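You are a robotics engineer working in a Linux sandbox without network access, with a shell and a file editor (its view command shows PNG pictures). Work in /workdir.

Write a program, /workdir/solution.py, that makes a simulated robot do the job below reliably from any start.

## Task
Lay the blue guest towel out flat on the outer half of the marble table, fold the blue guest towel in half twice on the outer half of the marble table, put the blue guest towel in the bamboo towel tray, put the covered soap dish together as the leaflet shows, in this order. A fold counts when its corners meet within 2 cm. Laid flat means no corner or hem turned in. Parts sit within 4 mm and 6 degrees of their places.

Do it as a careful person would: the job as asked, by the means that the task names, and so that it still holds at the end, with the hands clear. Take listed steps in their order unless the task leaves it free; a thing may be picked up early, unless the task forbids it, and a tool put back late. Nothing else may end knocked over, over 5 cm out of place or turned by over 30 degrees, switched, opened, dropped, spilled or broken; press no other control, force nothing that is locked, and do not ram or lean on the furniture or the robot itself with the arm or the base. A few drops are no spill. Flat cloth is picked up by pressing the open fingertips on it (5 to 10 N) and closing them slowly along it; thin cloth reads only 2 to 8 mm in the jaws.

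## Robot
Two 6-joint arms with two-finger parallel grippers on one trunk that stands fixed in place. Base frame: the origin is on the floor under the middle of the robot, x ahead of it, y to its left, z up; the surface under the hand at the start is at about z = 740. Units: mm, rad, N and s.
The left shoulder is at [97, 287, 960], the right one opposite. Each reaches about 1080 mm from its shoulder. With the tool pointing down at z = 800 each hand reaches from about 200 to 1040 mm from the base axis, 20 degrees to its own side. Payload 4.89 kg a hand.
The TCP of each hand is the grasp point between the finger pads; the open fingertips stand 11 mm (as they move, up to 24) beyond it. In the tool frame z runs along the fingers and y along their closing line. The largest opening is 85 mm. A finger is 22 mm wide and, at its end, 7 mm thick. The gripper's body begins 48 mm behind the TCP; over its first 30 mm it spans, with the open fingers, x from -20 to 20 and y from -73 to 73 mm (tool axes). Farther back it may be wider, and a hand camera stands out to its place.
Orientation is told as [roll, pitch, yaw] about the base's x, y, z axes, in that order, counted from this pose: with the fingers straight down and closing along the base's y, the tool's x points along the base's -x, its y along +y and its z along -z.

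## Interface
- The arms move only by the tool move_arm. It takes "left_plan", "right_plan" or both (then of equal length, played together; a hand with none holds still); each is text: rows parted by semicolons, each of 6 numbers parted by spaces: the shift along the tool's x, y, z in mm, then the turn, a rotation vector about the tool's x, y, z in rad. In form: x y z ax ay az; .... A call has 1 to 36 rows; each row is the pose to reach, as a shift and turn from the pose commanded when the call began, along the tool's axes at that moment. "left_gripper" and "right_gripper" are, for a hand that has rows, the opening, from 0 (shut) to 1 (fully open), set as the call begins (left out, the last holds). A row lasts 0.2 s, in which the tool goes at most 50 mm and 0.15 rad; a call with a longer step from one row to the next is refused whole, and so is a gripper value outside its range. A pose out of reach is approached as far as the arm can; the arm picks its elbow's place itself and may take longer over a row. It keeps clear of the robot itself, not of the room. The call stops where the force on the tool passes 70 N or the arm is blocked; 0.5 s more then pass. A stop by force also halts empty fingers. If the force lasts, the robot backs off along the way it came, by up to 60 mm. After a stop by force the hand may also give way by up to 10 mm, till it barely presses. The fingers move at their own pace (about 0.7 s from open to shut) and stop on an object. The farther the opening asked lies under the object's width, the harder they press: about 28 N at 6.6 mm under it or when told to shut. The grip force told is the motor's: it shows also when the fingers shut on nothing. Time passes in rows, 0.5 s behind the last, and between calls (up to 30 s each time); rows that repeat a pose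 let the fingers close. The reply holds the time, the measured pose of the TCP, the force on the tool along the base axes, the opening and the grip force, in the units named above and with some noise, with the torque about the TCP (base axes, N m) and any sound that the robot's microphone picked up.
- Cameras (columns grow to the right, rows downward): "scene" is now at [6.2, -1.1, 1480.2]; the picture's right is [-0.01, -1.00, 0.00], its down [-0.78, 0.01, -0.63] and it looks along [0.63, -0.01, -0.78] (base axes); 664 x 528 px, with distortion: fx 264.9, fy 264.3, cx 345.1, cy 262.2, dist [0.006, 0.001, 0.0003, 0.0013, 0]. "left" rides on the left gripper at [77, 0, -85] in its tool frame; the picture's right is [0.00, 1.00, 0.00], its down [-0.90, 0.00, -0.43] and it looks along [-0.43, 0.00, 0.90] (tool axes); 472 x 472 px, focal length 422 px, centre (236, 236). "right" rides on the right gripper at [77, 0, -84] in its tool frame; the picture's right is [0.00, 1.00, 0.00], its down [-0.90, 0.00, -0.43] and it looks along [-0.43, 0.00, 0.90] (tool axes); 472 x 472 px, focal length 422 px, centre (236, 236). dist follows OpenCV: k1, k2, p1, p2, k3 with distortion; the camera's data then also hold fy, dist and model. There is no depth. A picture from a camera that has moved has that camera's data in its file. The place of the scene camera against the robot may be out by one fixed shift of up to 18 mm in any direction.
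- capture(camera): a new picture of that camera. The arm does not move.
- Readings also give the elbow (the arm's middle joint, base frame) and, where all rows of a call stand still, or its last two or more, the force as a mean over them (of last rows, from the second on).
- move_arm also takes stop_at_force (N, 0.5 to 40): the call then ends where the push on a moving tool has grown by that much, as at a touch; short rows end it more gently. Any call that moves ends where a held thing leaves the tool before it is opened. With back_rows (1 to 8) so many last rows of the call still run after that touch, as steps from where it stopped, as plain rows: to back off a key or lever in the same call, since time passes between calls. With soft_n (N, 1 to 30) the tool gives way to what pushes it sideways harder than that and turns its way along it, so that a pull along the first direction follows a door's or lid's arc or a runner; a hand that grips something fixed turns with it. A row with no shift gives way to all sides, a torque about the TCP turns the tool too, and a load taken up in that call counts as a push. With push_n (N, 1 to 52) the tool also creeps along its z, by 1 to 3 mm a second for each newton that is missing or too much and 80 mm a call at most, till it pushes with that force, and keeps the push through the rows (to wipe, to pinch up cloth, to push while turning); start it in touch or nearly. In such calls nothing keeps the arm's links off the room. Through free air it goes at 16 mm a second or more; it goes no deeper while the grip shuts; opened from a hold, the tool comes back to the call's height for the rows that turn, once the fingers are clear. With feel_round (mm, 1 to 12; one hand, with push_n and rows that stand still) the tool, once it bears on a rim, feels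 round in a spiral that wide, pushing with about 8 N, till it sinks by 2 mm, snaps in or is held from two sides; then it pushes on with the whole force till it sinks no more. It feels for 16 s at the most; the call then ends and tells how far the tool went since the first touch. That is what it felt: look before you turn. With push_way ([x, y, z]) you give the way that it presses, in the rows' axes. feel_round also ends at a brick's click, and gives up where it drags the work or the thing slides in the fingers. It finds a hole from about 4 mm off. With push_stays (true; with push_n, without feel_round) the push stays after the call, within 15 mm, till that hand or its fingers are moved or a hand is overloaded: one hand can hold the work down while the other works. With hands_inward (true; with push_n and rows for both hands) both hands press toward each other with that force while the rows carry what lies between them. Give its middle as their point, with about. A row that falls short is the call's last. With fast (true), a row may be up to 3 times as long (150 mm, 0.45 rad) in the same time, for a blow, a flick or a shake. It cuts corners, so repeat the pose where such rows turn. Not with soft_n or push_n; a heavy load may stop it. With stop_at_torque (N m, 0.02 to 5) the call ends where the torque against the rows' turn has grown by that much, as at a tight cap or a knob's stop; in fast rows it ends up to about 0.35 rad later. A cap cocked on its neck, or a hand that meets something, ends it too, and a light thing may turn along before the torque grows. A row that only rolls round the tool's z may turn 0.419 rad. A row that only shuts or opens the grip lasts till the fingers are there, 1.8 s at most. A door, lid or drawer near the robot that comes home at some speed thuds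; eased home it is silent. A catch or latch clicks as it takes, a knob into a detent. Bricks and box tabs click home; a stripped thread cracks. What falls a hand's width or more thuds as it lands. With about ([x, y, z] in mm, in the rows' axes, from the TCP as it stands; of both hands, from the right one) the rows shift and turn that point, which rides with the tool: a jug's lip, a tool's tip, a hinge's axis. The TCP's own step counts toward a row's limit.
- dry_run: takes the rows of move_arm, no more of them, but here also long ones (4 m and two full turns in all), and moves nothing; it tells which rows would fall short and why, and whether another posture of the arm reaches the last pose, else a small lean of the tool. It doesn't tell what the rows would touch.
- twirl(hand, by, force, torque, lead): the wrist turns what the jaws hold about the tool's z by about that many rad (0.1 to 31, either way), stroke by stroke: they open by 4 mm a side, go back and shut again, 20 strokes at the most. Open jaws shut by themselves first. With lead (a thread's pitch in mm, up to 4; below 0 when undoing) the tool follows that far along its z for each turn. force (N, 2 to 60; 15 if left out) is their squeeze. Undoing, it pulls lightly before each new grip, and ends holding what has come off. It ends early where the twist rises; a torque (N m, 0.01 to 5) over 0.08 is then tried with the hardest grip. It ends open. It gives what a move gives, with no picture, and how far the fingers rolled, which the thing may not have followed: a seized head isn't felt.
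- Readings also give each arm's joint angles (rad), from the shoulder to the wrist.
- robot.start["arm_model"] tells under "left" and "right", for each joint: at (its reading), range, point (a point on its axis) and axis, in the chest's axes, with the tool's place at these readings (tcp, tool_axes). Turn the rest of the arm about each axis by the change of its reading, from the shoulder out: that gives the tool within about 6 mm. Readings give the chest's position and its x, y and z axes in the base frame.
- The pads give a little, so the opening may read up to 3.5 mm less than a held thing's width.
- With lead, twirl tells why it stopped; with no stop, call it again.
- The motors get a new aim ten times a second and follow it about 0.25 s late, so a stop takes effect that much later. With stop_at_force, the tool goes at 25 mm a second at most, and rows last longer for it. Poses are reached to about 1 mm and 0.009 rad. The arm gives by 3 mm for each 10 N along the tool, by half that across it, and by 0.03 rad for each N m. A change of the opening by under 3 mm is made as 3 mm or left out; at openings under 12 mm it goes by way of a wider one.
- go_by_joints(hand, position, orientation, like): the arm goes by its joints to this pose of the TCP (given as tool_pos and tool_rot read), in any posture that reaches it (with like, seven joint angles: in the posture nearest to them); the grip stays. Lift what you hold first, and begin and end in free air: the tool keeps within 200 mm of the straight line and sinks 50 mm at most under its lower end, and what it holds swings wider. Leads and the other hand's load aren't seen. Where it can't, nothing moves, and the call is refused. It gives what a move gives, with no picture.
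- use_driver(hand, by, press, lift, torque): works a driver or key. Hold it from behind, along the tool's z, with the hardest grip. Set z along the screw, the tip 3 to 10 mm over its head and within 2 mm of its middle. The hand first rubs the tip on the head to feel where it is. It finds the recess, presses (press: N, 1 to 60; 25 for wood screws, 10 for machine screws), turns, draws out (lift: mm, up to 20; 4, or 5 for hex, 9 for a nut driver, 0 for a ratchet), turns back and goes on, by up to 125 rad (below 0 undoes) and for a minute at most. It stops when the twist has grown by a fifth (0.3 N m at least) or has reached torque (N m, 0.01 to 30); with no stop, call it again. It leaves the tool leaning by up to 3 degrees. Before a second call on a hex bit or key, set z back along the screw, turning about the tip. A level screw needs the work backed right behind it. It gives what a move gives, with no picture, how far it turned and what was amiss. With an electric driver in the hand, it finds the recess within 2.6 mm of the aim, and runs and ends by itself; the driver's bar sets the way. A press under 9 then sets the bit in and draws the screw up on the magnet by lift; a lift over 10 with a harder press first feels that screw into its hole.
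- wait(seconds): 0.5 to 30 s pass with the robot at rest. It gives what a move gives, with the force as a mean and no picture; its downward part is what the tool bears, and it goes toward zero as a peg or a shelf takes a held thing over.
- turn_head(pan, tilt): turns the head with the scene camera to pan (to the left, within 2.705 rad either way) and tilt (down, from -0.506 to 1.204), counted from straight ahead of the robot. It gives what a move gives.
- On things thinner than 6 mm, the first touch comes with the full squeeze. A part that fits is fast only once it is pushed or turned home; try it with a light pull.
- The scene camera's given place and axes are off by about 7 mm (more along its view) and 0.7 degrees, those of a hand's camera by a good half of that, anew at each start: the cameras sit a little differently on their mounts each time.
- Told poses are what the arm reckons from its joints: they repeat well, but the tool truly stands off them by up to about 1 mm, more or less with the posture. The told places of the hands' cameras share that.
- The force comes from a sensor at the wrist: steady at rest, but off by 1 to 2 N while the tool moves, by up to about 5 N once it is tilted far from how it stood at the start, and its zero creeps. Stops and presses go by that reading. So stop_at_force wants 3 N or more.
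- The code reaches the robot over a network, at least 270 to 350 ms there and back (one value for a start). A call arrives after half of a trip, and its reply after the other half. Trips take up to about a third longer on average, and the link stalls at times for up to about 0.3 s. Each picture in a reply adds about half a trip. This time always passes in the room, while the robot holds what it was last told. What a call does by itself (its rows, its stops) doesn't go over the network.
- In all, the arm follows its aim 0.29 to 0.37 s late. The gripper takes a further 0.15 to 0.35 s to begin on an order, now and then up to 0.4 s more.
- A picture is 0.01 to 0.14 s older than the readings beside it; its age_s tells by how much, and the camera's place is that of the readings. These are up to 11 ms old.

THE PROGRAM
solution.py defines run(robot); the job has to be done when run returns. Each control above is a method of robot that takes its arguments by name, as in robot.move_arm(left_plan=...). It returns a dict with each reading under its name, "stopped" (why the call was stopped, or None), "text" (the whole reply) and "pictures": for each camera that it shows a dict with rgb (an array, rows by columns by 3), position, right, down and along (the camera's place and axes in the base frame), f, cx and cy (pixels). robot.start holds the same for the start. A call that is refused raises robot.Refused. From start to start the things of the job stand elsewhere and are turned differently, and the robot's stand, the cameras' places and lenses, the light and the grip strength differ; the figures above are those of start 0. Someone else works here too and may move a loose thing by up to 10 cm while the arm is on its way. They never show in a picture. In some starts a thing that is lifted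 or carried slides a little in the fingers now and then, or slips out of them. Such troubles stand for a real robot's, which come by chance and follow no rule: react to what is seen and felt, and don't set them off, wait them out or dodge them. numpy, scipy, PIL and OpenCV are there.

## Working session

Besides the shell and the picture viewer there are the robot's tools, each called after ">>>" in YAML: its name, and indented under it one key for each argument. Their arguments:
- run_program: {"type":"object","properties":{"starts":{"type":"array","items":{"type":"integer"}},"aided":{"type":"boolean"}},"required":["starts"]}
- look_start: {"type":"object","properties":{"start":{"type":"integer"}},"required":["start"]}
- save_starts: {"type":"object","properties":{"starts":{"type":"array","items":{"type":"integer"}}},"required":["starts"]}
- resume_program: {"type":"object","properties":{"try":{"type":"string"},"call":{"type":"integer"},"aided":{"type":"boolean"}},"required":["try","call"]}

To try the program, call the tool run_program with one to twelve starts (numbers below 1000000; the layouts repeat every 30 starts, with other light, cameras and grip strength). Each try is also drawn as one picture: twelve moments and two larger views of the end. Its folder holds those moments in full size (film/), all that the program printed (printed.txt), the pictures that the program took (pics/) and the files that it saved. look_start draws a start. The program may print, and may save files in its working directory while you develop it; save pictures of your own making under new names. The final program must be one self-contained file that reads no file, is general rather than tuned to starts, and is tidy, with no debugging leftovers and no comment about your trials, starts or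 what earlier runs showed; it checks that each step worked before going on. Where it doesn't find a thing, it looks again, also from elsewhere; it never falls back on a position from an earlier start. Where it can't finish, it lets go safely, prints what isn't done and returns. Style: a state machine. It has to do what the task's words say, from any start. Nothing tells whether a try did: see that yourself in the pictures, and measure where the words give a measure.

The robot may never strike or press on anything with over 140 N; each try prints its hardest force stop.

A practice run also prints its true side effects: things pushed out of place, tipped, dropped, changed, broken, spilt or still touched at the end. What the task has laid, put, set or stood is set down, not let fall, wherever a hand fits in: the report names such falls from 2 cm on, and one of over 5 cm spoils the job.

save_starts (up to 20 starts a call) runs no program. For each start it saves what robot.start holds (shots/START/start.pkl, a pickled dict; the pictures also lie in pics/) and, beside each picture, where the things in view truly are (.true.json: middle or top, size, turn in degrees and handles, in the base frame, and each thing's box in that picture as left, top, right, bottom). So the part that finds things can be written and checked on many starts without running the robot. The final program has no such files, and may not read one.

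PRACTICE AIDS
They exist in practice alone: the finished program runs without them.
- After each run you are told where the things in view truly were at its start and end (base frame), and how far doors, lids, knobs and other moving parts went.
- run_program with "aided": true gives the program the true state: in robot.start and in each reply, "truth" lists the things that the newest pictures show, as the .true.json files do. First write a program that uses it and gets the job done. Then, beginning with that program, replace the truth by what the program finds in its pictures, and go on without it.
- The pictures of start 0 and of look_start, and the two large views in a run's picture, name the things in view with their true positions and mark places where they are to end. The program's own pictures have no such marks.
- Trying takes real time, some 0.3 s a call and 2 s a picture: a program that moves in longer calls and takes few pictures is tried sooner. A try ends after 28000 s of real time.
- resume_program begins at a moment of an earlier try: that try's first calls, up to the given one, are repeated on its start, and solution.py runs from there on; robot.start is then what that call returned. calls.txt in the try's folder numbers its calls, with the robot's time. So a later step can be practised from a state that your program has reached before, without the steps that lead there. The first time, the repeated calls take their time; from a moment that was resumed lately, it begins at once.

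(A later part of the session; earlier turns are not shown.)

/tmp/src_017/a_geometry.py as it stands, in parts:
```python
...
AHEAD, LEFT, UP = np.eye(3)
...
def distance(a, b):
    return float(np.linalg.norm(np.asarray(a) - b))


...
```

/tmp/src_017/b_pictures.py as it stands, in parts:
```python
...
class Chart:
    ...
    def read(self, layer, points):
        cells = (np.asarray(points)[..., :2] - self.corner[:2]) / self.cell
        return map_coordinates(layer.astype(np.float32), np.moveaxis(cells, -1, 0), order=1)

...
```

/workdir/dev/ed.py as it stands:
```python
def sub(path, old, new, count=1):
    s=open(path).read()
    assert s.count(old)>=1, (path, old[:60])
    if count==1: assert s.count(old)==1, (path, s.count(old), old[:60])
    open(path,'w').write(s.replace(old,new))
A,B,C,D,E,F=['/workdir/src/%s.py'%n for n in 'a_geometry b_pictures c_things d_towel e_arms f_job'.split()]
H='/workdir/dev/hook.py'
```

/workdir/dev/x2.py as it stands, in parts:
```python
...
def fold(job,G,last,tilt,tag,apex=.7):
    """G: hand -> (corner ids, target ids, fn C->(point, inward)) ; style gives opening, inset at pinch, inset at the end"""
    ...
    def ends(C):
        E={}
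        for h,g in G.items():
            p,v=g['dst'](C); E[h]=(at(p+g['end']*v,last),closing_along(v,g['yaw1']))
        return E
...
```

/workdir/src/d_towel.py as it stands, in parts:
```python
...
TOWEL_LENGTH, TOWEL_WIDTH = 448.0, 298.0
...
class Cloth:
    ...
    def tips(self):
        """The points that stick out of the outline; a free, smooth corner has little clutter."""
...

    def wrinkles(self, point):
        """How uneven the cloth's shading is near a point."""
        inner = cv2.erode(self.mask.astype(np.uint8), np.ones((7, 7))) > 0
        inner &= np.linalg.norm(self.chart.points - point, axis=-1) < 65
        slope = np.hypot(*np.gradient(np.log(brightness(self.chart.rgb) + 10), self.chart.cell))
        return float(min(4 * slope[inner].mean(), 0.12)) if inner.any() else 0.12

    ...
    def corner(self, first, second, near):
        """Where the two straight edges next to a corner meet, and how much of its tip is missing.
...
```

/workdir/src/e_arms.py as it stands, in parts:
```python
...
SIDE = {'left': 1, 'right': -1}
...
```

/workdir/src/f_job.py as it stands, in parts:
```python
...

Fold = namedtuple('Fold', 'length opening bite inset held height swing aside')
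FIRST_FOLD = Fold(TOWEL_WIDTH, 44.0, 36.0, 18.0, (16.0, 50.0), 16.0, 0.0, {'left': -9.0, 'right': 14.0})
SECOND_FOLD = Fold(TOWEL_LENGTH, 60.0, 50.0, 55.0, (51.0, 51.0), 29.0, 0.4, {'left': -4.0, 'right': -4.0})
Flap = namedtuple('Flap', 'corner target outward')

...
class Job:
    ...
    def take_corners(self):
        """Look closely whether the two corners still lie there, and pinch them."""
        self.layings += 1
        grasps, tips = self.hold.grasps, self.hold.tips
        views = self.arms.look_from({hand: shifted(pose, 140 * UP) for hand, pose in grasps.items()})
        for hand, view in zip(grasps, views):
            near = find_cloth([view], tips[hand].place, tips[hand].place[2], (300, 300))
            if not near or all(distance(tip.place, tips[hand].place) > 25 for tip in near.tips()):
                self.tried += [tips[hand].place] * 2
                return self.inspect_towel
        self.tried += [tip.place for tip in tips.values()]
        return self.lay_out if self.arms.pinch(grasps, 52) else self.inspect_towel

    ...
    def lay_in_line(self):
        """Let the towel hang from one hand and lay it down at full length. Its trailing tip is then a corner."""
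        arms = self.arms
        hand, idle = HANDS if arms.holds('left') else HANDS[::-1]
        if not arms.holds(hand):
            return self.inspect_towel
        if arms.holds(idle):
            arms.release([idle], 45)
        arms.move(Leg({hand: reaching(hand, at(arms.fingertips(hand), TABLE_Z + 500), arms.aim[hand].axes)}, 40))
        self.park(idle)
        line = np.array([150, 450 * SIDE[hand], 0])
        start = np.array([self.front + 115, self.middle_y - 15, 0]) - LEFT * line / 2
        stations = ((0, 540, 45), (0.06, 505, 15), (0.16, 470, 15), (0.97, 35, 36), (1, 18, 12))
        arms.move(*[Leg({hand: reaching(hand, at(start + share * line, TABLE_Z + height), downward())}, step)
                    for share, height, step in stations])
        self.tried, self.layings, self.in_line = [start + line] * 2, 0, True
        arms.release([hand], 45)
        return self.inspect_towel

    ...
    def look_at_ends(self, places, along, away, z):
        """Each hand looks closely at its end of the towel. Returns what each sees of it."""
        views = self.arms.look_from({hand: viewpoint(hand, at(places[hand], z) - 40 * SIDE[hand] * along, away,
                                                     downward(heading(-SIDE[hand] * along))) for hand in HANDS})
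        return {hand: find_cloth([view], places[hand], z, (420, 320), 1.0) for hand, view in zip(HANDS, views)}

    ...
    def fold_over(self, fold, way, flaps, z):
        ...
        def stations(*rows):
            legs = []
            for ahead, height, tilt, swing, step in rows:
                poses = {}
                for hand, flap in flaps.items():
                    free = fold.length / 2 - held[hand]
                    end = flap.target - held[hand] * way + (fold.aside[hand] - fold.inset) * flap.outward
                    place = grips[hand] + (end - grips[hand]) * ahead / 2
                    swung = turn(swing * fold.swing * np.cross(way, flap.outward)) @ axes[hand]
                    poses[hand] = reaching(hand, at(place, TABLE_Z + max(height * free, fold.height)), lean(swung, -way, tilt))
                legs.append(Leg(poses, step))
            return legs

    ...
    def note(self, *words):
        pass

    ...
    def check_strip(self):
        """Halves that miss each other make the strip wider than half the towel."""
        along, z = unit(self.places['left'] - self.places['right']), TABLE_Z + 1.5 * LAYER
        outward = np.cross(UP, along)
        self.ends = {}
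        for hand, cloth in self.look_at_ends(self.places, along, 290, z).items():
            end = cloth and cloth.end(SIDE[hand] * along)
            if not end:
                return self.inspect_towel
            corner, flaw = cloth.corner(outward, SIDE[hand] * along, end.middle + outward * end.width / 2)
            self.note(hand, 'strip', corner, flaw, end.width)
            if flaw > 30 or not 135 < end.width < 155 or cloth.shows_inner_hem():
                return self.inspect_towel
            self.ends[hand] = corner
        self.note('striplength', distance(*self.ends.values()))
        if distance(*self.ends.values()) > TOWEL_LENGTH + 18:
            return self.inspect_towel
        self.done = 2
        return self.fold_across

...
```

```bash
cd /workdir/dev; cat > /tmp/e1.py <<'E'
import sys; sys.path.insert(0,'/workdir/dev')
from ed import *
sub(F,"""Fold = namedtuple('Fold', 'length opening bite inset held height swing aside')
FIRST_FOLD = Fold(TOWEL_WIDTH, 44.0, 36.0, 18.0, (16.0, 50.0), 16.0, 0.0, {'left': -9.0, 'right': 14.0})
SECOND_FOLD = Fold(TOWEL_LENGTH, 60.0, 50.0, 55.0, (51.0, 51.0), 29.0, 0.4, {'left': -4.0, 'right': -4.0})
""","""# A fold's flap is pinched bite from its hem and inset from its side, and laid down at height. Each hand ends off
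# its mark by (short, outward), so that the inner layers, which go round the tighter bend, end level with the outer.
Fold = namedtuple('Fold', 'length opening bite inset held height swing off')
FIRST_FOLD = Fold(length=TOWEL_WIDTH, opening=44.0, bite=36.0, inset=18.0, held=(16.0, 50.0), height=16.0,
                  swing=0.0, off={'left': (4.0, -9.0), 'right': (0.0, 14.0)})
SECOND_FOLD = Fold(length=TOWEL_LENGTH, opening=60.0, bite=50.0, inset=55.0, held=(51.0, 51.0), height=29.0,
                   swing=0.4, off={'left': (1.0, -4.0), 'right': (1.0, -4.0)})
""")
sub(F,"""                    free = fold.length / 2 - held[hand]
                    end = flap.target - held[hand] * way + (fold.aside[hand] - fold.inset) * flap.outward
""","""                    free, (short, aside) = fold.length / 2 - held[hand], fold.off[hand]
                    end = flap.target - (held[hand] + short) * way + (aside - fold.inset) * flap.outward
""")
sub(F,"""        self.ends = {}
        for hand, cloth in self.look_at_ends(self.places, along, 290""","""        self.ends, flare = {}, 0.0
        for hand, cloth in self.look_at_ends(self.places, along, 290""")
sub(F,"""            self.ends[hand] = corner
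        self.note('striplength', distance(*self.ends.values()))
""","""            self.ends[hand] = corner
            flare += SIDE[hand] * ((corner - end.middle) @ outward + end.width / 2)
        self.ends['left'] = self.ends['left'] - 0.75 * flare * outward
        self.note('striplength', distance(*self.ends.values()), float(flare))
""")
sub(F,'''"""Halves that miss each other make the strip wider than half the towel."""''','''"""Halves that miss each other make the strip wider than half the towel.

        Where one end flares more than the other, the second fold is to go by the crease rather than by the corner.
        """''')
sub(F,"""            if not near or all(distance(tip.place, tips[hand].place) > 25 for tip in near.tips()):
""","""            if not near or not near.ends_near(tips[hand]):
""")
sub(D,"""    def wrinkles(self, point):""","""    def ends_near(self, tip):
        \"\"\"Whether the cloth still reaches up to a tip that was seen before, and no farther.\"\"\"
        within, beyond = self.chart.read(self.mask, tip.place + np.outer((24, -26), tip.inward))
        return within > 0.5 > beyond

    def wrinkles(self, point):""")
sub(F,"""        start = np.array([self.front + 115, self.middle_y - 15, 0]) - LEFT * line / 2
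""","""        start = np.array([self.front + 115, self.middle_y - 15 - 240 * SIDE[hand], 0])
""")
E
python3 /tmp/e1.py; cat ../src/a_geometry.py ../src/b_pictures.py ../src/c_things.py
```

```text
"""Lay out, fold and stow the guest towel, then put the covered soap dish together.

The job runs as a state machine (class Job). Every state looks first, acts, and
leaves it to a fresh look to decide what comes next. All seeing is done with the
two hand cameras, whose mounts are calibrated on the outline of the open fingers.
Lengths are in mm, angles in rad, forces in N, places in the base frame.
"""
from collections import namedtuple

import cv2
import numpy as np
from scipy.ndimage import map_coordinates
from scipy.spatial.transform import Rotation

HANDS = ('left', 'right')
AHEAD, LEFT, UP = np.eye(3)
TABLE_Z = 740.0

Pose = namedtuple('Pose', 'place axes')


class Trouble(Exception):
    """The job cannot be carried on."""


# ---------------------------------------------------------------- geometry

def unit(vector):
    vector = np.asarray(vector, float)
    return vector / max(np.linalg.norm(vector), 1e-9)


def distance(a, b):
    return float(np.linalg.norm(np.asarray(a) - b))


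def at(point, z):
    """The point moved to the height z."""
    return np.array([point[0], point[1], z], float)


def wrap(angle, period=2 * np.pi):
    return (angle + period / 2) % period - period / 2


def turn(vector):
    return Rotation.from_rotvec(vector).as_matrix()


def turn_between(a, b):
    """Rotation vector, in the axes a, that leads from a to b."""
    return Rotation.from_matrix(a.T @ b).as_rotvec()


def heading(vector):
    return float(np.arctan2(vector[1], vector[0]))


def tilt_of(pose):
    return float(np.arccos(np.clip(pose.axes[2, 2], -1, 1)))


def level(point, yaw=0.0):
    """Pose of a thing that stands upright."""
    return Pose(np.asarray(point, float), turn(yaw * UP))


def shifted(pose, shift):
    return Pose(pose.place + shift, pose.axes)


def to_base(pose, points):
    return pose.place + np.asarray(points, float) @ pose.axes.T


def to_own(pose, points):
    return (np.asarray(points, float) - pose.place) @ pose.axes


def compose(outer, inner):
    return Pose(to_base(outer, inner.place), outer.axes @ inner.axes)


def inverse(pose):
    return Pose(-pose.place @ pose.axes, pose.axes.T)


def overlap(first, second, margin):
    """Whether two convex bodies, seen from above, come closer than about the margin."""
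    angles = np.linspace(0, 2 * np.pi, 24, endpoint=False)
    ways = np.array([np.cos(angles), np.sin(angles)])
    return bool(((first[:, :2] @ ways).min(0) - (second[:, :2] @ ways).max(0)).max() < margin)


def downward(yaw=0.0, pitch=0.0, roll=0.0):
    """Axes of a tool that points down, turned as the robot tells orientations."""
    return Rotation.from_euler('xyz', [roll, pitch, yaw]).as_matrix() @ np.diag([-1.0, 1.0, -1.0])


def fingertip(opening):
    """How far the fingertips stand beyond the TCP."""
    return float(np.interp(opening, [0, 30, 50, 60, 70, 85], [24, 23.5, 21, 19, 16, 11]))


def prism(length, width, radius, bottom, top, shift=(0, 0)):
    """Vertices of an upright prism with rounded corners."""
    angles = np.radians(np.arange(7.5, 360, 15))
    ring = np.c_[np.cos(angles), np.sin(angles)]
    ring = np.sign(ring) * [length / 2 - radius, width / 2 - radius] + radius * ring + shift
    return np.vstack([np.c_[ring, np.full(len(ring), z)] for z in (bottom, top)])


def rounded_block(length, width, radius, bottom, top, bevel):
    """Vertices of a prism whose upper and lower edges are rounded as well."""
    layers = []
    for angle in (0, np.pi / 6, np.pi / 3, np.pi / 2):
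        inset, rise = bevel * (1 - np.cos(angle)), bevel * (1 - np.sin(angle))
        layers.append(prism(length - 2 * inset, width - 2 * inset, max(radius - inset, 0.1),
                            bottom + rise, top - rise))
    return np.vstack(layers)


# ---------------------------------------------------------------- pictures

CAMERA = Pose(np.array([77.0, 0.0, -84.8]),
              turn(np.radians(-25.5) * LEFT) @ np.array([[0.0, -1, 0], [1, 0, 0], [0, 0, 1]]))
EXACT_MOUNT = Pose(np.zeros(3), np.eye(3))

Calibration = namedtuple('Calibration', 'mount gains share')
UNCALIBRATED = Calibration(EXACT_MOUNT, np.ones(3), 0.0)


def brightness(rgb):
    return rgb.mean(-1)


def darkness(rgb):
    return -rgb.mean(-1)


def blueness(rgb):
    red, green, blue = np.moveaxis(rgb, -1, 0)
    return 200 * (0.5 * (green + blue) - red) / (brightness(rgb) + 40)


def lilacness(rgb):
    red, green, blue = np.moveaxis(rgb, -1, 0)
    return 200 * np.maximum(np.minimum(0.5 * (red + blue), 1.25 * red) - green, 0) / (brightness(rgb) + 40)


def woodiness(rgb):
    red, _, blue = np.moveaxis(rgb, -1, 0)
    return 200 * np.maximum(red - blue, 0) / (brightness(rgb) + 40)


class View:
    """A hand camera's picture, with its colours and the camera's place corrected."""

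    def __init__(self, picture, calibration=UNCALIBRATED, opening=85.0):
        axes = np.array([picture[key] for key in ('right', 'down', 'along')], float).T
        told = Pose(np.array(picture['position'], float), Rotation.from_matrix(axes).as_matrix())
        self.tool = compose(told, inverse(CAMERA))
        self.camera = compose(told, calibration.mount)
        self.focal = picture['f']
        self.centre = np.array([picture['cx'], picture['cy']]) - 0.5
        balanced = np.minimum(picture['rgb'] * calibration.gains, 255).astype(np.float32)
        self.rgb = cv2.GaussianBlur(balanced, (0, 0), 0.7)
        self.channels = {}
        self.free = np.zeros(self.rgb.shape[:2], np.uint8)
        self.free[2:-2, 2:-2] = 1
        for side in (-1, 1):
            self.hide(self.tool, prism(25, 10, 1, -48, fingertip(opening) + 1.5, (0, side * (opening / 2 + 3.2))))
            self.hide(self.tool, prism(26, 30, 1, -48, fingertip(opening) - 10, (0, side * (opening / 2 + 18))))

    def hide(self, pose, vertices):
        """Mark the pixels that a convex body covers as not to be used."""
        pixels = np.rint(self.project(to_base(pose, vertices))).astype(np.int32)
        cv2.fillConvexPoly(self.free, cv2.convexHull(pixels), 0)

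    def project(self, points):
        own = to_own(self.camera, points)
        return self.centre + self.focal * own[..., :2] / np.maximum(own[..., 2:], 1.0)

    def locate(self, pixels, z):
        """Where the rays through the pixels meet the height z."""
        pixels = (np.asarray(pixels, float) - self.centre) / self.focal
        rays = np.concatenate([pixels, np.ones_like(pixels[..., :1])], -1) @ self.camera.axes.T
        return self.camera.place + rays * (z - self.camera.place[2]) / rays[..., 2:]

    def sees(self, pixels):
        return map_coordinates(self.free, np.moveaxis(pixels[..., ::-1], -1, 0), order=0) > 0

    def sample(self, channel, pixels):
        if channel not in self.channels:
            self.channels[channel] = channel(self.rgb)
        return map_coordinates(self.channels[channel], np.moveaxis(pixels[..., ::-1], -1, 0),
                               order=1, mode='nearest')

    def find_edges(self, channel, pixels, normals, reach, either_way=False):
        """Offsets along the normals to where the channel drops most, and the size of that drop."""
        steps = np.arange(-reach - 1.5, reach + 1.6, 0.5)
        profile = self.sample(channel, pixels[:, None] + normals[:, None] * steps[:, None])
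        drop, steps = profile[:, :-4] - profile[:, 4:], steps[2:-2]
        if either_way:
            drop = abs(drop)
        best = 1 + (drop * np.exp(-0.5 * (steps / reach) ** 2))[:, 1:-1].argmax(1)
        before, peak, after = (drop[np.arange(len(drop)), best + k] for k in (-1, 0, 1))
        shift = np.clip((before - after) / np.minimum(2 * (before - 2 * peak + after), -1e-6), -1, 1)
        return steps[best] + 0.5 * shift, peak


class Chart:
    """The pictures of a level plane, put together as seen from straight above."""

    def __init__(self, views, middle, size, z, cell=2.0):
        self.cell = cell
        self.corner = at(np.asarray(middle[:2]) - np.asarray(size) / 2, z)
        counts = (np.asarray(size) / cell).astype(int) + 1
        self.points = self.place(np.moveaxis(np.indices(counts), 0, -1))
        self.rgb = np.zeros(self.points.shape, np.float32)
        nearest = np.full(counts, np.inf)
        for view in views:
            pixels = view.project(self.points).astype(np.float32)
            away = np.linalg.norm(self.points - view.camera.place, axis=-1)
            use = (cv2.remap(view.free, pixels, None, cv2.INTER_NEAREST) > 0) & (away < nearest)
            self.rgb[use] = cv2.remap(view.rgb, pixels, None, cv2.INTER_LINEAR)[use]
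            nearest[use] = away[use]
        self.seen = np.isfinite(nearest)

    def place(self, cells):
        cells = np.asarray(cells, float) * self.cell
        return self.corner + np.concatenate([cells, np.zeros_like(cells[..., :1])], -1)

    def read(self, layer, points):
        cells = (np.asarray(points)[..., :2] - self.corner[:2]) / self.cell
        return map_coordinates(layer.astype(np.float32), np.moveaxis(cells, -1, 0), order=1)

    def blobs(self, mask, least, most=np.inf, bridge=0.0, speck=4.0):
        """Masks of the connected patches with an area in the given range, largest first."""
        mask = (mask & self.seen).astype(np.uint8)
        for operation, span in ((cv2.MORPH_OPEN, speck), (cv2.MORPH_CLOSE, bridge)):
            width = 2 * int(span / self.cell / 2) + 1
            mask = cv2.morphologyEx(mask, operation, cv2.getStructuringElement(cv2.MORPH_ELLIPSE, (width, width)))
        _, labels, stats, _ = cv2.connectedComponentsWithStats(mask)
        areas = stats[:, cv2.CC_STAT_AREA] * self.cell ** 2
        return [labels == k for k in np.argsort(-areas) if k and least <= areas[k] <= most]

    def rectangles(self, channel, size, contrast, count=1, yaws=np.radians(np.arange(0, 180, 7.5))):
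        """Poses of the rectangles of this size whose four sides stand out best in a channel."""
        inner = cv2.erode(self.seen.astype(np.uint8), np.ones((5, 5)))
        slopes = [slope * inner for slope in np.gradient(cv2.GaussianBlur(channel(self.rgb), (0, 0), 1.0))]
        slopes = [cv2.GaussianBlur(slope / (np.hypot(*slopes) + contrast / 4), (0, 0), 0.8) for slope in slopes]
        rows, columns = self.seen.shape
        border = int(max(size[:2]) / self.cell)
        slopes = np.pad(np.array(slopes, np.float32), ((0, 0), (border, border), (border, border)))
        best, best_yaw = np.zeros((rows, columns), np.float32), np.zeros((rows, columns))
        for yaw in yaws:
            axes, sides = turn(yaw * UP)[:2, :2].T, []
            for axis in (0, 1):
                outward = np.tensordot(axes[axis].astype(np.float32), slopes, 1)
                line = np.outer(np.linspace(-0.38, 0.38, 10), axes[1 - axis] * size[1 - axis])
                for sign in (-1, 1):
                    cells = border + np.rint((line + sign * axes[axis] * size[axis] / 2) / self.cell).astype(int)
                    sides.append(-sign / len(line) * sum(outward[i:i + rows, j:j + columns] for i, j in cells))
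            score = 0.6 * np.mean(sides, 0) + 0.4 * np.min(sides, 0)
            best_yaw[score > best] = yaw
            best = np.maximum(best, score)
        found = []
        while len(found) < count and best.max() > 0.15:
            cell = np.unravel_index(best.argmax(), best.shape)
            found.append(level(self.points[cell], best_yaw[cell]))
            best[np.linalg.norm(self.points - self.points[cell], axis=-1) < 0.8 * size[1]] = 0
        return found

    def box(self, mask):
        """Pose, length and width of the smallest rectangle round a patch."""
        middle, sides, angle = cv2.minAreaRect(self.points[mask][:, :2].astype(np.float32))
        yaw = np.radians(angle + (90 if sides[1] > sides[0] else 0))
        return level(at(middle, self.corner[2]), yaw), max(sides), min(sides)


def settle(pose, start, slack, pivot, terms, scale):
    """Robust least squares step that brings a body's points onto edges found in pictures.

    Each term holds a function from the pose to pixels, the edge pixels, their normals and
    weights. slack is how far the pose is expected to lie from start, along and about its own axes.
    """
    def moved(step):
        axes = pose.axes @ turn(step[3:])
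        return Pose(to_base(pose, pivot + step[:3]) - axes @ pivot, axes)

    def misses(trial):
        return np.concatenate([((draw(trial) - edges) * normals).sum(1) for draw, edges, normals, _ in terms])

    weights = np.concatenate([term[3] for term in terms])
    stiffness = 1 / np.square(slack)
    now = misses(pose)
    slopes = np.array([(misses(moved(step)) - now) / step.sum() for step in np.diag([0.1] * 3 + [0.001] * 3)]).T
    drift = np.r_[to_own(start, to_base(pose, pivot)) - pivot, turn_between(start.axes, pose.axes)]
    step = np.zeros(6)
    for _ in range(6):
        trusted = slopes.T * weights / (1 + ((now + slopes @ step) / scale) ** 2)
        step = -np.linalg.solve(trusted @ slopes + np.diag(stiffness), trusted @ now + stiffness * drift)
    return moved(step), abs(now + slopes @ step)


def finger_outline():
    """Points on the outline of the open fingers and a point inside for each, in the camera's axes."""
    points, ahead, inside = [], [], []
    for side in (-1, 1):
        for start, end, count in (((10.2, 44.1, 8.85), (10.2, 47.4, 8.85), 8),
                                  ((4, 42.6, 11.36), (-5, 42.6, 11.36), 12),
                                  ((-11, 42.6, 3), (-11, 42.6, -18), 24),
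                                  ((11, 48.95, 4), (11, 48.95, 1), 5)):
            line = np.linspace(start, end, count) * [1, side, 1]
            points.append(line)
            ahead.append(line + unit(line[-1] - line[0]))
            inside.append(np.tile([0, 46 * side, -5], (count, 1)))
    return [to_own(CAMERA, np.vstack(group)) for group in (points, ahead, inside)]


def calibrate(picture):
    """A hand camera's mount error and white balance, both taken from its open grey fingers."""
    view = View(picture)
    points, ahead, inside = finger_outline()

    def draw(mount, own=points):
        own = to_own(mount, own)
        return view.centre + view.focal * own[..., :2] / own[..., 2:]

    pixels = draw(EXACT_MOUNT)
    normals = (draw(EXACT_MOUNT, ahead) - pixels)[:, ::-1] * [1, -1]
    normals *= np.sign(((pixels - draw(EXACT_MOUNT, inside)) * normals).sum(1))[:, None]
    normals /= np.linalg.norm(normals, axis=1)[:, None]

    shifts = np.mgrid[-7:7.1:0.5, -7:7.1:0.5, -14:14.1:1.0].reshape(3, -1).T
    trials = draw(EXACT_MOUNT, points[::3] - shifts[:, None])
    within, without = (view.sample(brightness, trials + side * 2 * normals[::3]) for side in (-1, 1))
    score = np.clip(np.log((without + 20) / (within + 20)), -0.5, 0.8).sum(1)
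    mount = Pose(shifts[score.argmax()], np.eye(3))
    for reach in (4, 3, 2):
        pixels = draw(mount)
        offsets, strength = view.find_edges(darkness, pixels, normals, reach)
        usable = (strength > 10) & (pixels < len(view.rgb) - 3).all(1) & (pixels > 2).all(1)
        term = (draw, pixels + normals * offsets[:, None], normals, 4.0 * usable)
        mount, miss = settle(mount, EXACT_MOUNT, [2.1, 2.1, 4.5, 0.005, 0.005, 0.005], np.zeros(3), [term], reach / 4)
    pads = to_own(CAMERA, [(x, y, z) for x in range(-6, 7) for y in (-42.6, 42.6) for z in range(-15, 4)])
    columns, rows = np.clip(np.rint(draw(mount, pads)).astype(int), 0, len(view.rgb) - 1).T
    grey = np.median(view.rgb[rows, columns], 0) + 1
    return Calibration(mount, grey.max() / grey, float(np.mean(usable & (miss < 0.4))))


class Shape:
    """A rigid thing, as convex pieces that each stand out in one colour channel."""

    def __init__(self, size, *pieces):
        self.size = np.array(size, float)
        self.pieces = pieces
        self.vertices = np.vstack([piece[0] for piece in pieces])
        self.block = prism(*size[:2], 4, 0, size[2])

    def middle(self, pose):
        return to_base(pose, self.size * UP / 2)

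    def outline(self, view, pose, spacing=3.0):
        """For each piece: points of its outline in the thing's axes, their pixels and outward normals."""
        for vertices, channel, contrast in self.pieces:
            pixels = view.project(to_base(pose, vertices))
            ring = cv2.convexHull(pixels.astype(np.float32), returnPoints=False)[:, 0]
            ring = np.r_[ring, ring[0]]
            sides = np.diff(pixels[ring], axis=0)
            lengths = np.linalg.norm(sides, axis=1) + 1e-9
            run = np.r_[0, np.cumsum(lengths)]
            stations = np.linspace(0, run[-1], int(np.clip(run[-1] / spacing, 12, 200)), endpoint=False)
            side = np.searchsorted(run, stations, 'right') - 1
            points = np.array([np.interp(stations, run, column) for column in vertices[ring].T]).T
            normals = sides[side, ::-1] * [1, -1] / lengths[side, None]
            yield points, view.project(to_base(pose, points)), normals, channel, contrast

    def fit(self, views, start, slack, reaches=(6, 4, 2, 1.5)):
        """The pose near start that fits the pictures best, and the share of the outline found there.

        The outline is sought within each of the reaches (mm) in turn.
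        """
        pose = start
        for reach in reaches:
            terms, sharp, owners, visible = [], [], [], []
            for index, view in enumerate(views):
                zoom = view.focal / distance(view.camera.place, pose.place)
                for points, pixels, normals, channel, contrast in self.outline(view, pose):
                    offsets, strength = view.find_edges(channel, pixels, normals, max(reach * zoom, 2.0), contrast < 0)
                    edges = pixels + normals * offsets[:, None]
                    seen = view.sees(edges + 2 * normals) & view.sees(edges - 2 * normals)
                    weights = seen * np.clip(strength / abs(contrast) - 0.5, 0, 1)
                    terms.append((lambda trial, view=view, points=points: view.project(to_base(trial, points)),
                                  edges, normals, weights))
                    sharp.append(weights > 0.3)
                    visible.append(seen)
                    owners.append(np.full(len(points), index))
            pose, miss = settle(pose, start, slack, self.size * UP / 2, terms, max(reach * zoom / 3, 0.8))
        found = np.concatenate(sharp) & (miss < 1.5)
        owners, visible = np.concatenate(owners), np.concatenate(visible)
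        shares = [found[owners == k].sum() / max(visible[owners == k].sum(), 0.4 * np.sum(owners == k))
                  for k in range(len(views))]
        return pose, float(min(shares))


# ---------------------------------------------------------------- rigid things

BOARD_TOP = TABLE_Z + 8
TRAY_FLOOR = TABLE_Z + 6

STANDING = (10, 10, 0.1, 0.001, 0.001, 0.1)
LYING = (10, 10, 5, 0.15, 0.15, 0.2)

TRAY = Shape((300, 220, 26), (prism(300, 220, 15, 0, 26), woodiness, 15))
BOARD = Shape((340, 190, 8), (prism(340, 190, 12, 0, 8), darkness, 8))
DISH = Shape((130, 86, 20), (np.vstack([prism(130.2, 86, 14, 0, 5.7), prism(111, 67, 7, 6, 19.5)]), brightness, 8))
GRID = Shape((100, 56, 22), *[(prism(99.6, 8.1, 0.5, 14.5, 22, (0, side)), woodiness, 15)
                              for side in (-24, -8, 8, 24)])
SOAP = Shape((46, 34, 22), (rounded_block(46, 34, 5.8, 0, 22, 4.6), lilacness, 15))
KNOB = Shape((22, 22, 78), (rounded_block(22, 22, 11, 68, 78, 2), blueness, 25))
COVER = Shape((123, 79, 78), KNOB.pieces[0], (rounded_block(122.7, 79.6, 13.4, 0, 53.5, 4.8), brightness, -5))


def find_front_edge(views):
    """x of the table's front edge, where the picture turns from dark floor to bright marble."""
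    middle = np.mean([view.tool.place for view in views], 0)
    chart = Chart(views, middle, (900, 900), TABLE_Z)
    light = np.log(brightness(chart.rgb) + 20)
    rise = np.where(chart.seen[4:] & chart.seen[:-4], np.clip(light[4:] - light[:-4], -0.8, 0.8), 0)
    score = cv2.GaussianBlur(rise.sum(1) * chart.cell, (1, 5), 0).ravel()
    if score.max() < 120:
        return None
    return float(chart.points[np.argmax(score > 0.6 * score.max()) + 4, 0, 0])


def sight_front_edge(view, front, y_from, y_to):
    """x of the table's front edge along a stretch of it, from a close picture taken over the table."""
    points = np.linspace((front, y_from, TABLE_Z), (front, y_to, TABLE_Z), 30)
    pixels = view.project(points)
    outward = unit(view.project(points[0] - AHEAD) - pixels[0])
    offsets, strength = view.find_edges(brightness, pixels, np.tile(outward, (len(pixels), 1)), 10)
    edge = view.locate(pixels + np.outer(offsets, outward), TABLE_Z)[view.sees(pixels) & (strength > 15), 0]
    return float(np.median(edge)) if len(edge) > 10 else front


def table_chart(views, front, middle_y, width, z, cell=2.0):
    """Chart of the table's outer half, leaving out the floor that shows before its edge."""
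    chart = Chart(views, (front + 200, middle_y), (460, width), z, cell)
    camera = views[0].camera.place
    hidden_by_edge = camera[0] + (front - camera[0]) * (camera[2] - z) / (camera[2] - TABLE_Z)
    chart.seen &= chart.points[..., 0] > hidden_by_edge + 3
    return chart


def find_tray(views, front):
    chart = table_chart(views, front, views[0].tool.place[1], 1100, TABLE_Z + 22, 4.0)
    for guess in chart.rectangles(woodiness, TRAY.size, 40, 2, np.radians(np.arange(50, 131, 4))):
        start = Pose(at(guess.place, TABLE_Z), guess.axes)
        pose, share = TRAY.fit(views, start, STANDING, (15, 8, 4, 2))
        if share > 0.6:
            return pose
    return None


def find_board(views, front):
    chart = table_chart(views, front, views[0].tool.place[1], 900, BOARD_TOP, 3.0)
    for guess in chart.rectangles(darkness, BOARD.size, 20, 3, np.radians(np.arange(-20, 21, 2.5))):
        start = Pose(at(guess.place, TABLE_Z), guess.axes)
        pose, share = BOARD.fit(views, start, STANDING, (8, 4, 2))
        if share > 0.35:
            return pose
    return None


def best_fit(fits):
    return max(fits, key=lambda fit: fit[1])


def fit_any_yaw(shape, views, start):
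    trials = [Pose(start.place, turn(yaw * UP) @ start.axes) for yaw in np.radians(np.arange(0, 180, 10))]
    return best_fit(shape.fit(views, trial, LYING, (7, 4, 2)) for trial in trials)


def fit_any_way_up(shape, views, middle):
    trials = [Pose(middle - axes @ (shape.size * UP / 2), axes) for axes in Rotation.random(90, 0).as_matrix()]
    pose, share = best_fit(shape.fit(views, trial, (15, 15, 15, 0.4, 0.4, 0.4), (14, 8, 4, 2)) for trial in trials)
    return (pose if pose.axes[2, 2] > 0 else compose(pose, Pose(shape.size * UP, turn(np.pi * AHEAD)))), share


def spot(shape, view, front, board):
    """Rough poses of the things of one shape on and about the board, the clearest first."""
    mark, channel, height, contrast, count = {
        DISH: (DISH, brightness, 5, 15, 3), GRID: (GRID, woodiness, 16, 40, 1),
        SOAP: (SOAP, lilacness, 14, 25, 2), COVER: (KNOB, blueness, 72, 40, 1)}[shape]
    chart = table_chart([view], front, board.place[1], 640, BOARD_TOP + height)
    fits = []
    for guess in chart.rectangles(channel, mark.size, contrast, 4):
        start = Pose(at(guess.place, BOARD_TOP), guess.axes)
        pose, share = mark.fit([view], start, (10, 10, 2, 0.03, 0.03, 0.2))
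        if share > 0.5:
            fits.append(fit_any_yaw(shape, [view], pose) if shape is COVER else (pose, share))
    found = [pose for pose, share in sorted(fits, key=lambda fit: -fit[1]) if share > 0.4]
    if shape is SOAP:
        for pose in found:
            chart.seen &= (abs(to_own(pose, chart.points)[..., :2]) > SOAP.size[:2] / 2 + 4).any(-1)
        patches = chart.blobs(lilacness(chart.rgb) > 16, 250, 5000, speck=8)
        found += [shifted(chart.box(patch)[0], -height * UP) for patch in patches]
    return found[:count]
```

```bash
cd /workdir; awk 'length>120{print FILENAME":"FNR": "$0}' src/*.py; cat dev/x9.py; grep -n "self.note" src/*.py | cut -c1-90
```

```text
src/e_arms.py:69:     return Pose(start.place + share * (goal.place - start.place), turn(share * spin * UP) @ start.axes @ turn(share * tilt))
src/f_job.py:33: IN_FINGERS = {GRID: (5, 0.3, 3, 0.02, 0.08, 0.01), SOAP: (0.3, 5, 3, 0.02, 0.02, 0.01), COVER: (1, 5, 3, 0.08, 0.02, 0.06)}
src/f_job.py:58:     return [Pose(tips + along * unit(at(axes[:, 2], 0)) + height * UP - axes @ (0, -opening / 2, fingertip(opening)), axes)
src/f_job.py:165:         shift = np.array([(0, 0, 0), (120, 0, 0), (-60, -150, 0), (60, 150, 0)][self.tries['find the table and the towel'] - 1])
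src/f_job.py:166:         views = self.arms.look_from({hand: Pose(shift + (400, 120 + 210 * SIDE[hand], 1250), downward()) for hand in HANDS})
src/f_job.py:425:         arms.move(Leg({hand: shifted(pose, 120 * UP) for hand, pose in poses.items()}), grip={hand: fold.opening for hand in flaps})
src/f_job.py:441:                     poses[hand] = reaching(hand, at(place, TABLE_Z + max(height * free, fold.height)), lean(swung, -way, tilt))
src/f_job.py:445:         arms.move(*stations((0.1, 0.25, 0, 0.3, 12), (0.45, 0.6, 0, 1, 24), (0.95, 0.9, 0.1, 1, 24), (1.35, 0.83, 0.22, 0.8, 20)), hold=1)
src/f_job.py:478:             found = [cloth.corner(sign * way, outward, places[hand] + sign * way * TOWEL_WIDTH / 2) for sign in (-1, 1) if cloth]
src/f_job.py:619:         legs = [Leg({'right': reaching('right', to_base(leg.poses['right'], 24 * UP), lean(laying, -laying[:, 1], angle))}, leg.step)
src/f_job.py:649:         for guess in sorted(self.loose[DISH], key=lambda pose: any(distance(pose.place, cover) < 60 for cover in covers)):
src/f_job.py:652:             starts = [level(at(guess.place + step * AHEAD, BOARD_TOP), heading(guess.axes[:, 0])) for step in (0, -7, 7)]
src/f_job.py:674:             views.extend(self.arms.look_from({'left': grasp_on(part, level(pose.place, heading(pose.axes[:, 0])), back)}))
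src/f_job.py:766:         pose, share = best_fit(part.shape.fit([view], shifted(compose(view.tool, self.held), -slid * UP), IN_FINGERS[part.shape])
src/f_job.py:839:             low = {hand: shifted(arms.aim[hand], UP * min(TABLE_Z + 20 - arms.fingertips(hand)[2], 0)) for hand in holding}
def ROUTE(job,name,out):
    if name=='return_tray' and out==job.find_dish: job.look_at_stack(job.tray.place,TRAY_FLOOR); result('end')
    if name=='stow' and job.cloth: say('    in tray',to_own(job.tray,job.cloth.box.place))
    return out
src/f_job.py:332:        self.note('half', self.half_span(), [arms.opening(hand) for hand 
src/f_job.py:373:            self.note('pinched', point, opening, force, arms.opening(hand
src/f_job.py:453:            self.note(hand, 'S0', corner, reach, reach and fold.length - 
src/f_job.py:459:            self.note(hand, 'S1', corner, reach)
src/f_job.py:461:        self.note('end', [arms.fingertips(hand) for hand in flaps])
src/f_job.py:482:        self.note('corners', [flap[:2] for flap in flaps.values()])
src/f_job.py:501:            self.note(hand, 'strip', corner, flaw, end.width)
src/f_job.py:507:        self.note('striplength', distance(*self.ends.values()), float(fla
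src/f_job.py:590:        self.note('edge', self.front, self.open_corner())
src/f_job.py:603:        self.note('lean', float(np.degrees(tilt_of(Pose(0, -path[0].axes)
src/f_job.py:607:        self.note('look', 'round')
src/f_job.py:610:        self.note('look', 'clamped')
src/f_job.py:623:        self.note('look', 'hanging')
src/f_job.py:625:        self.note('look', 'laid')
```

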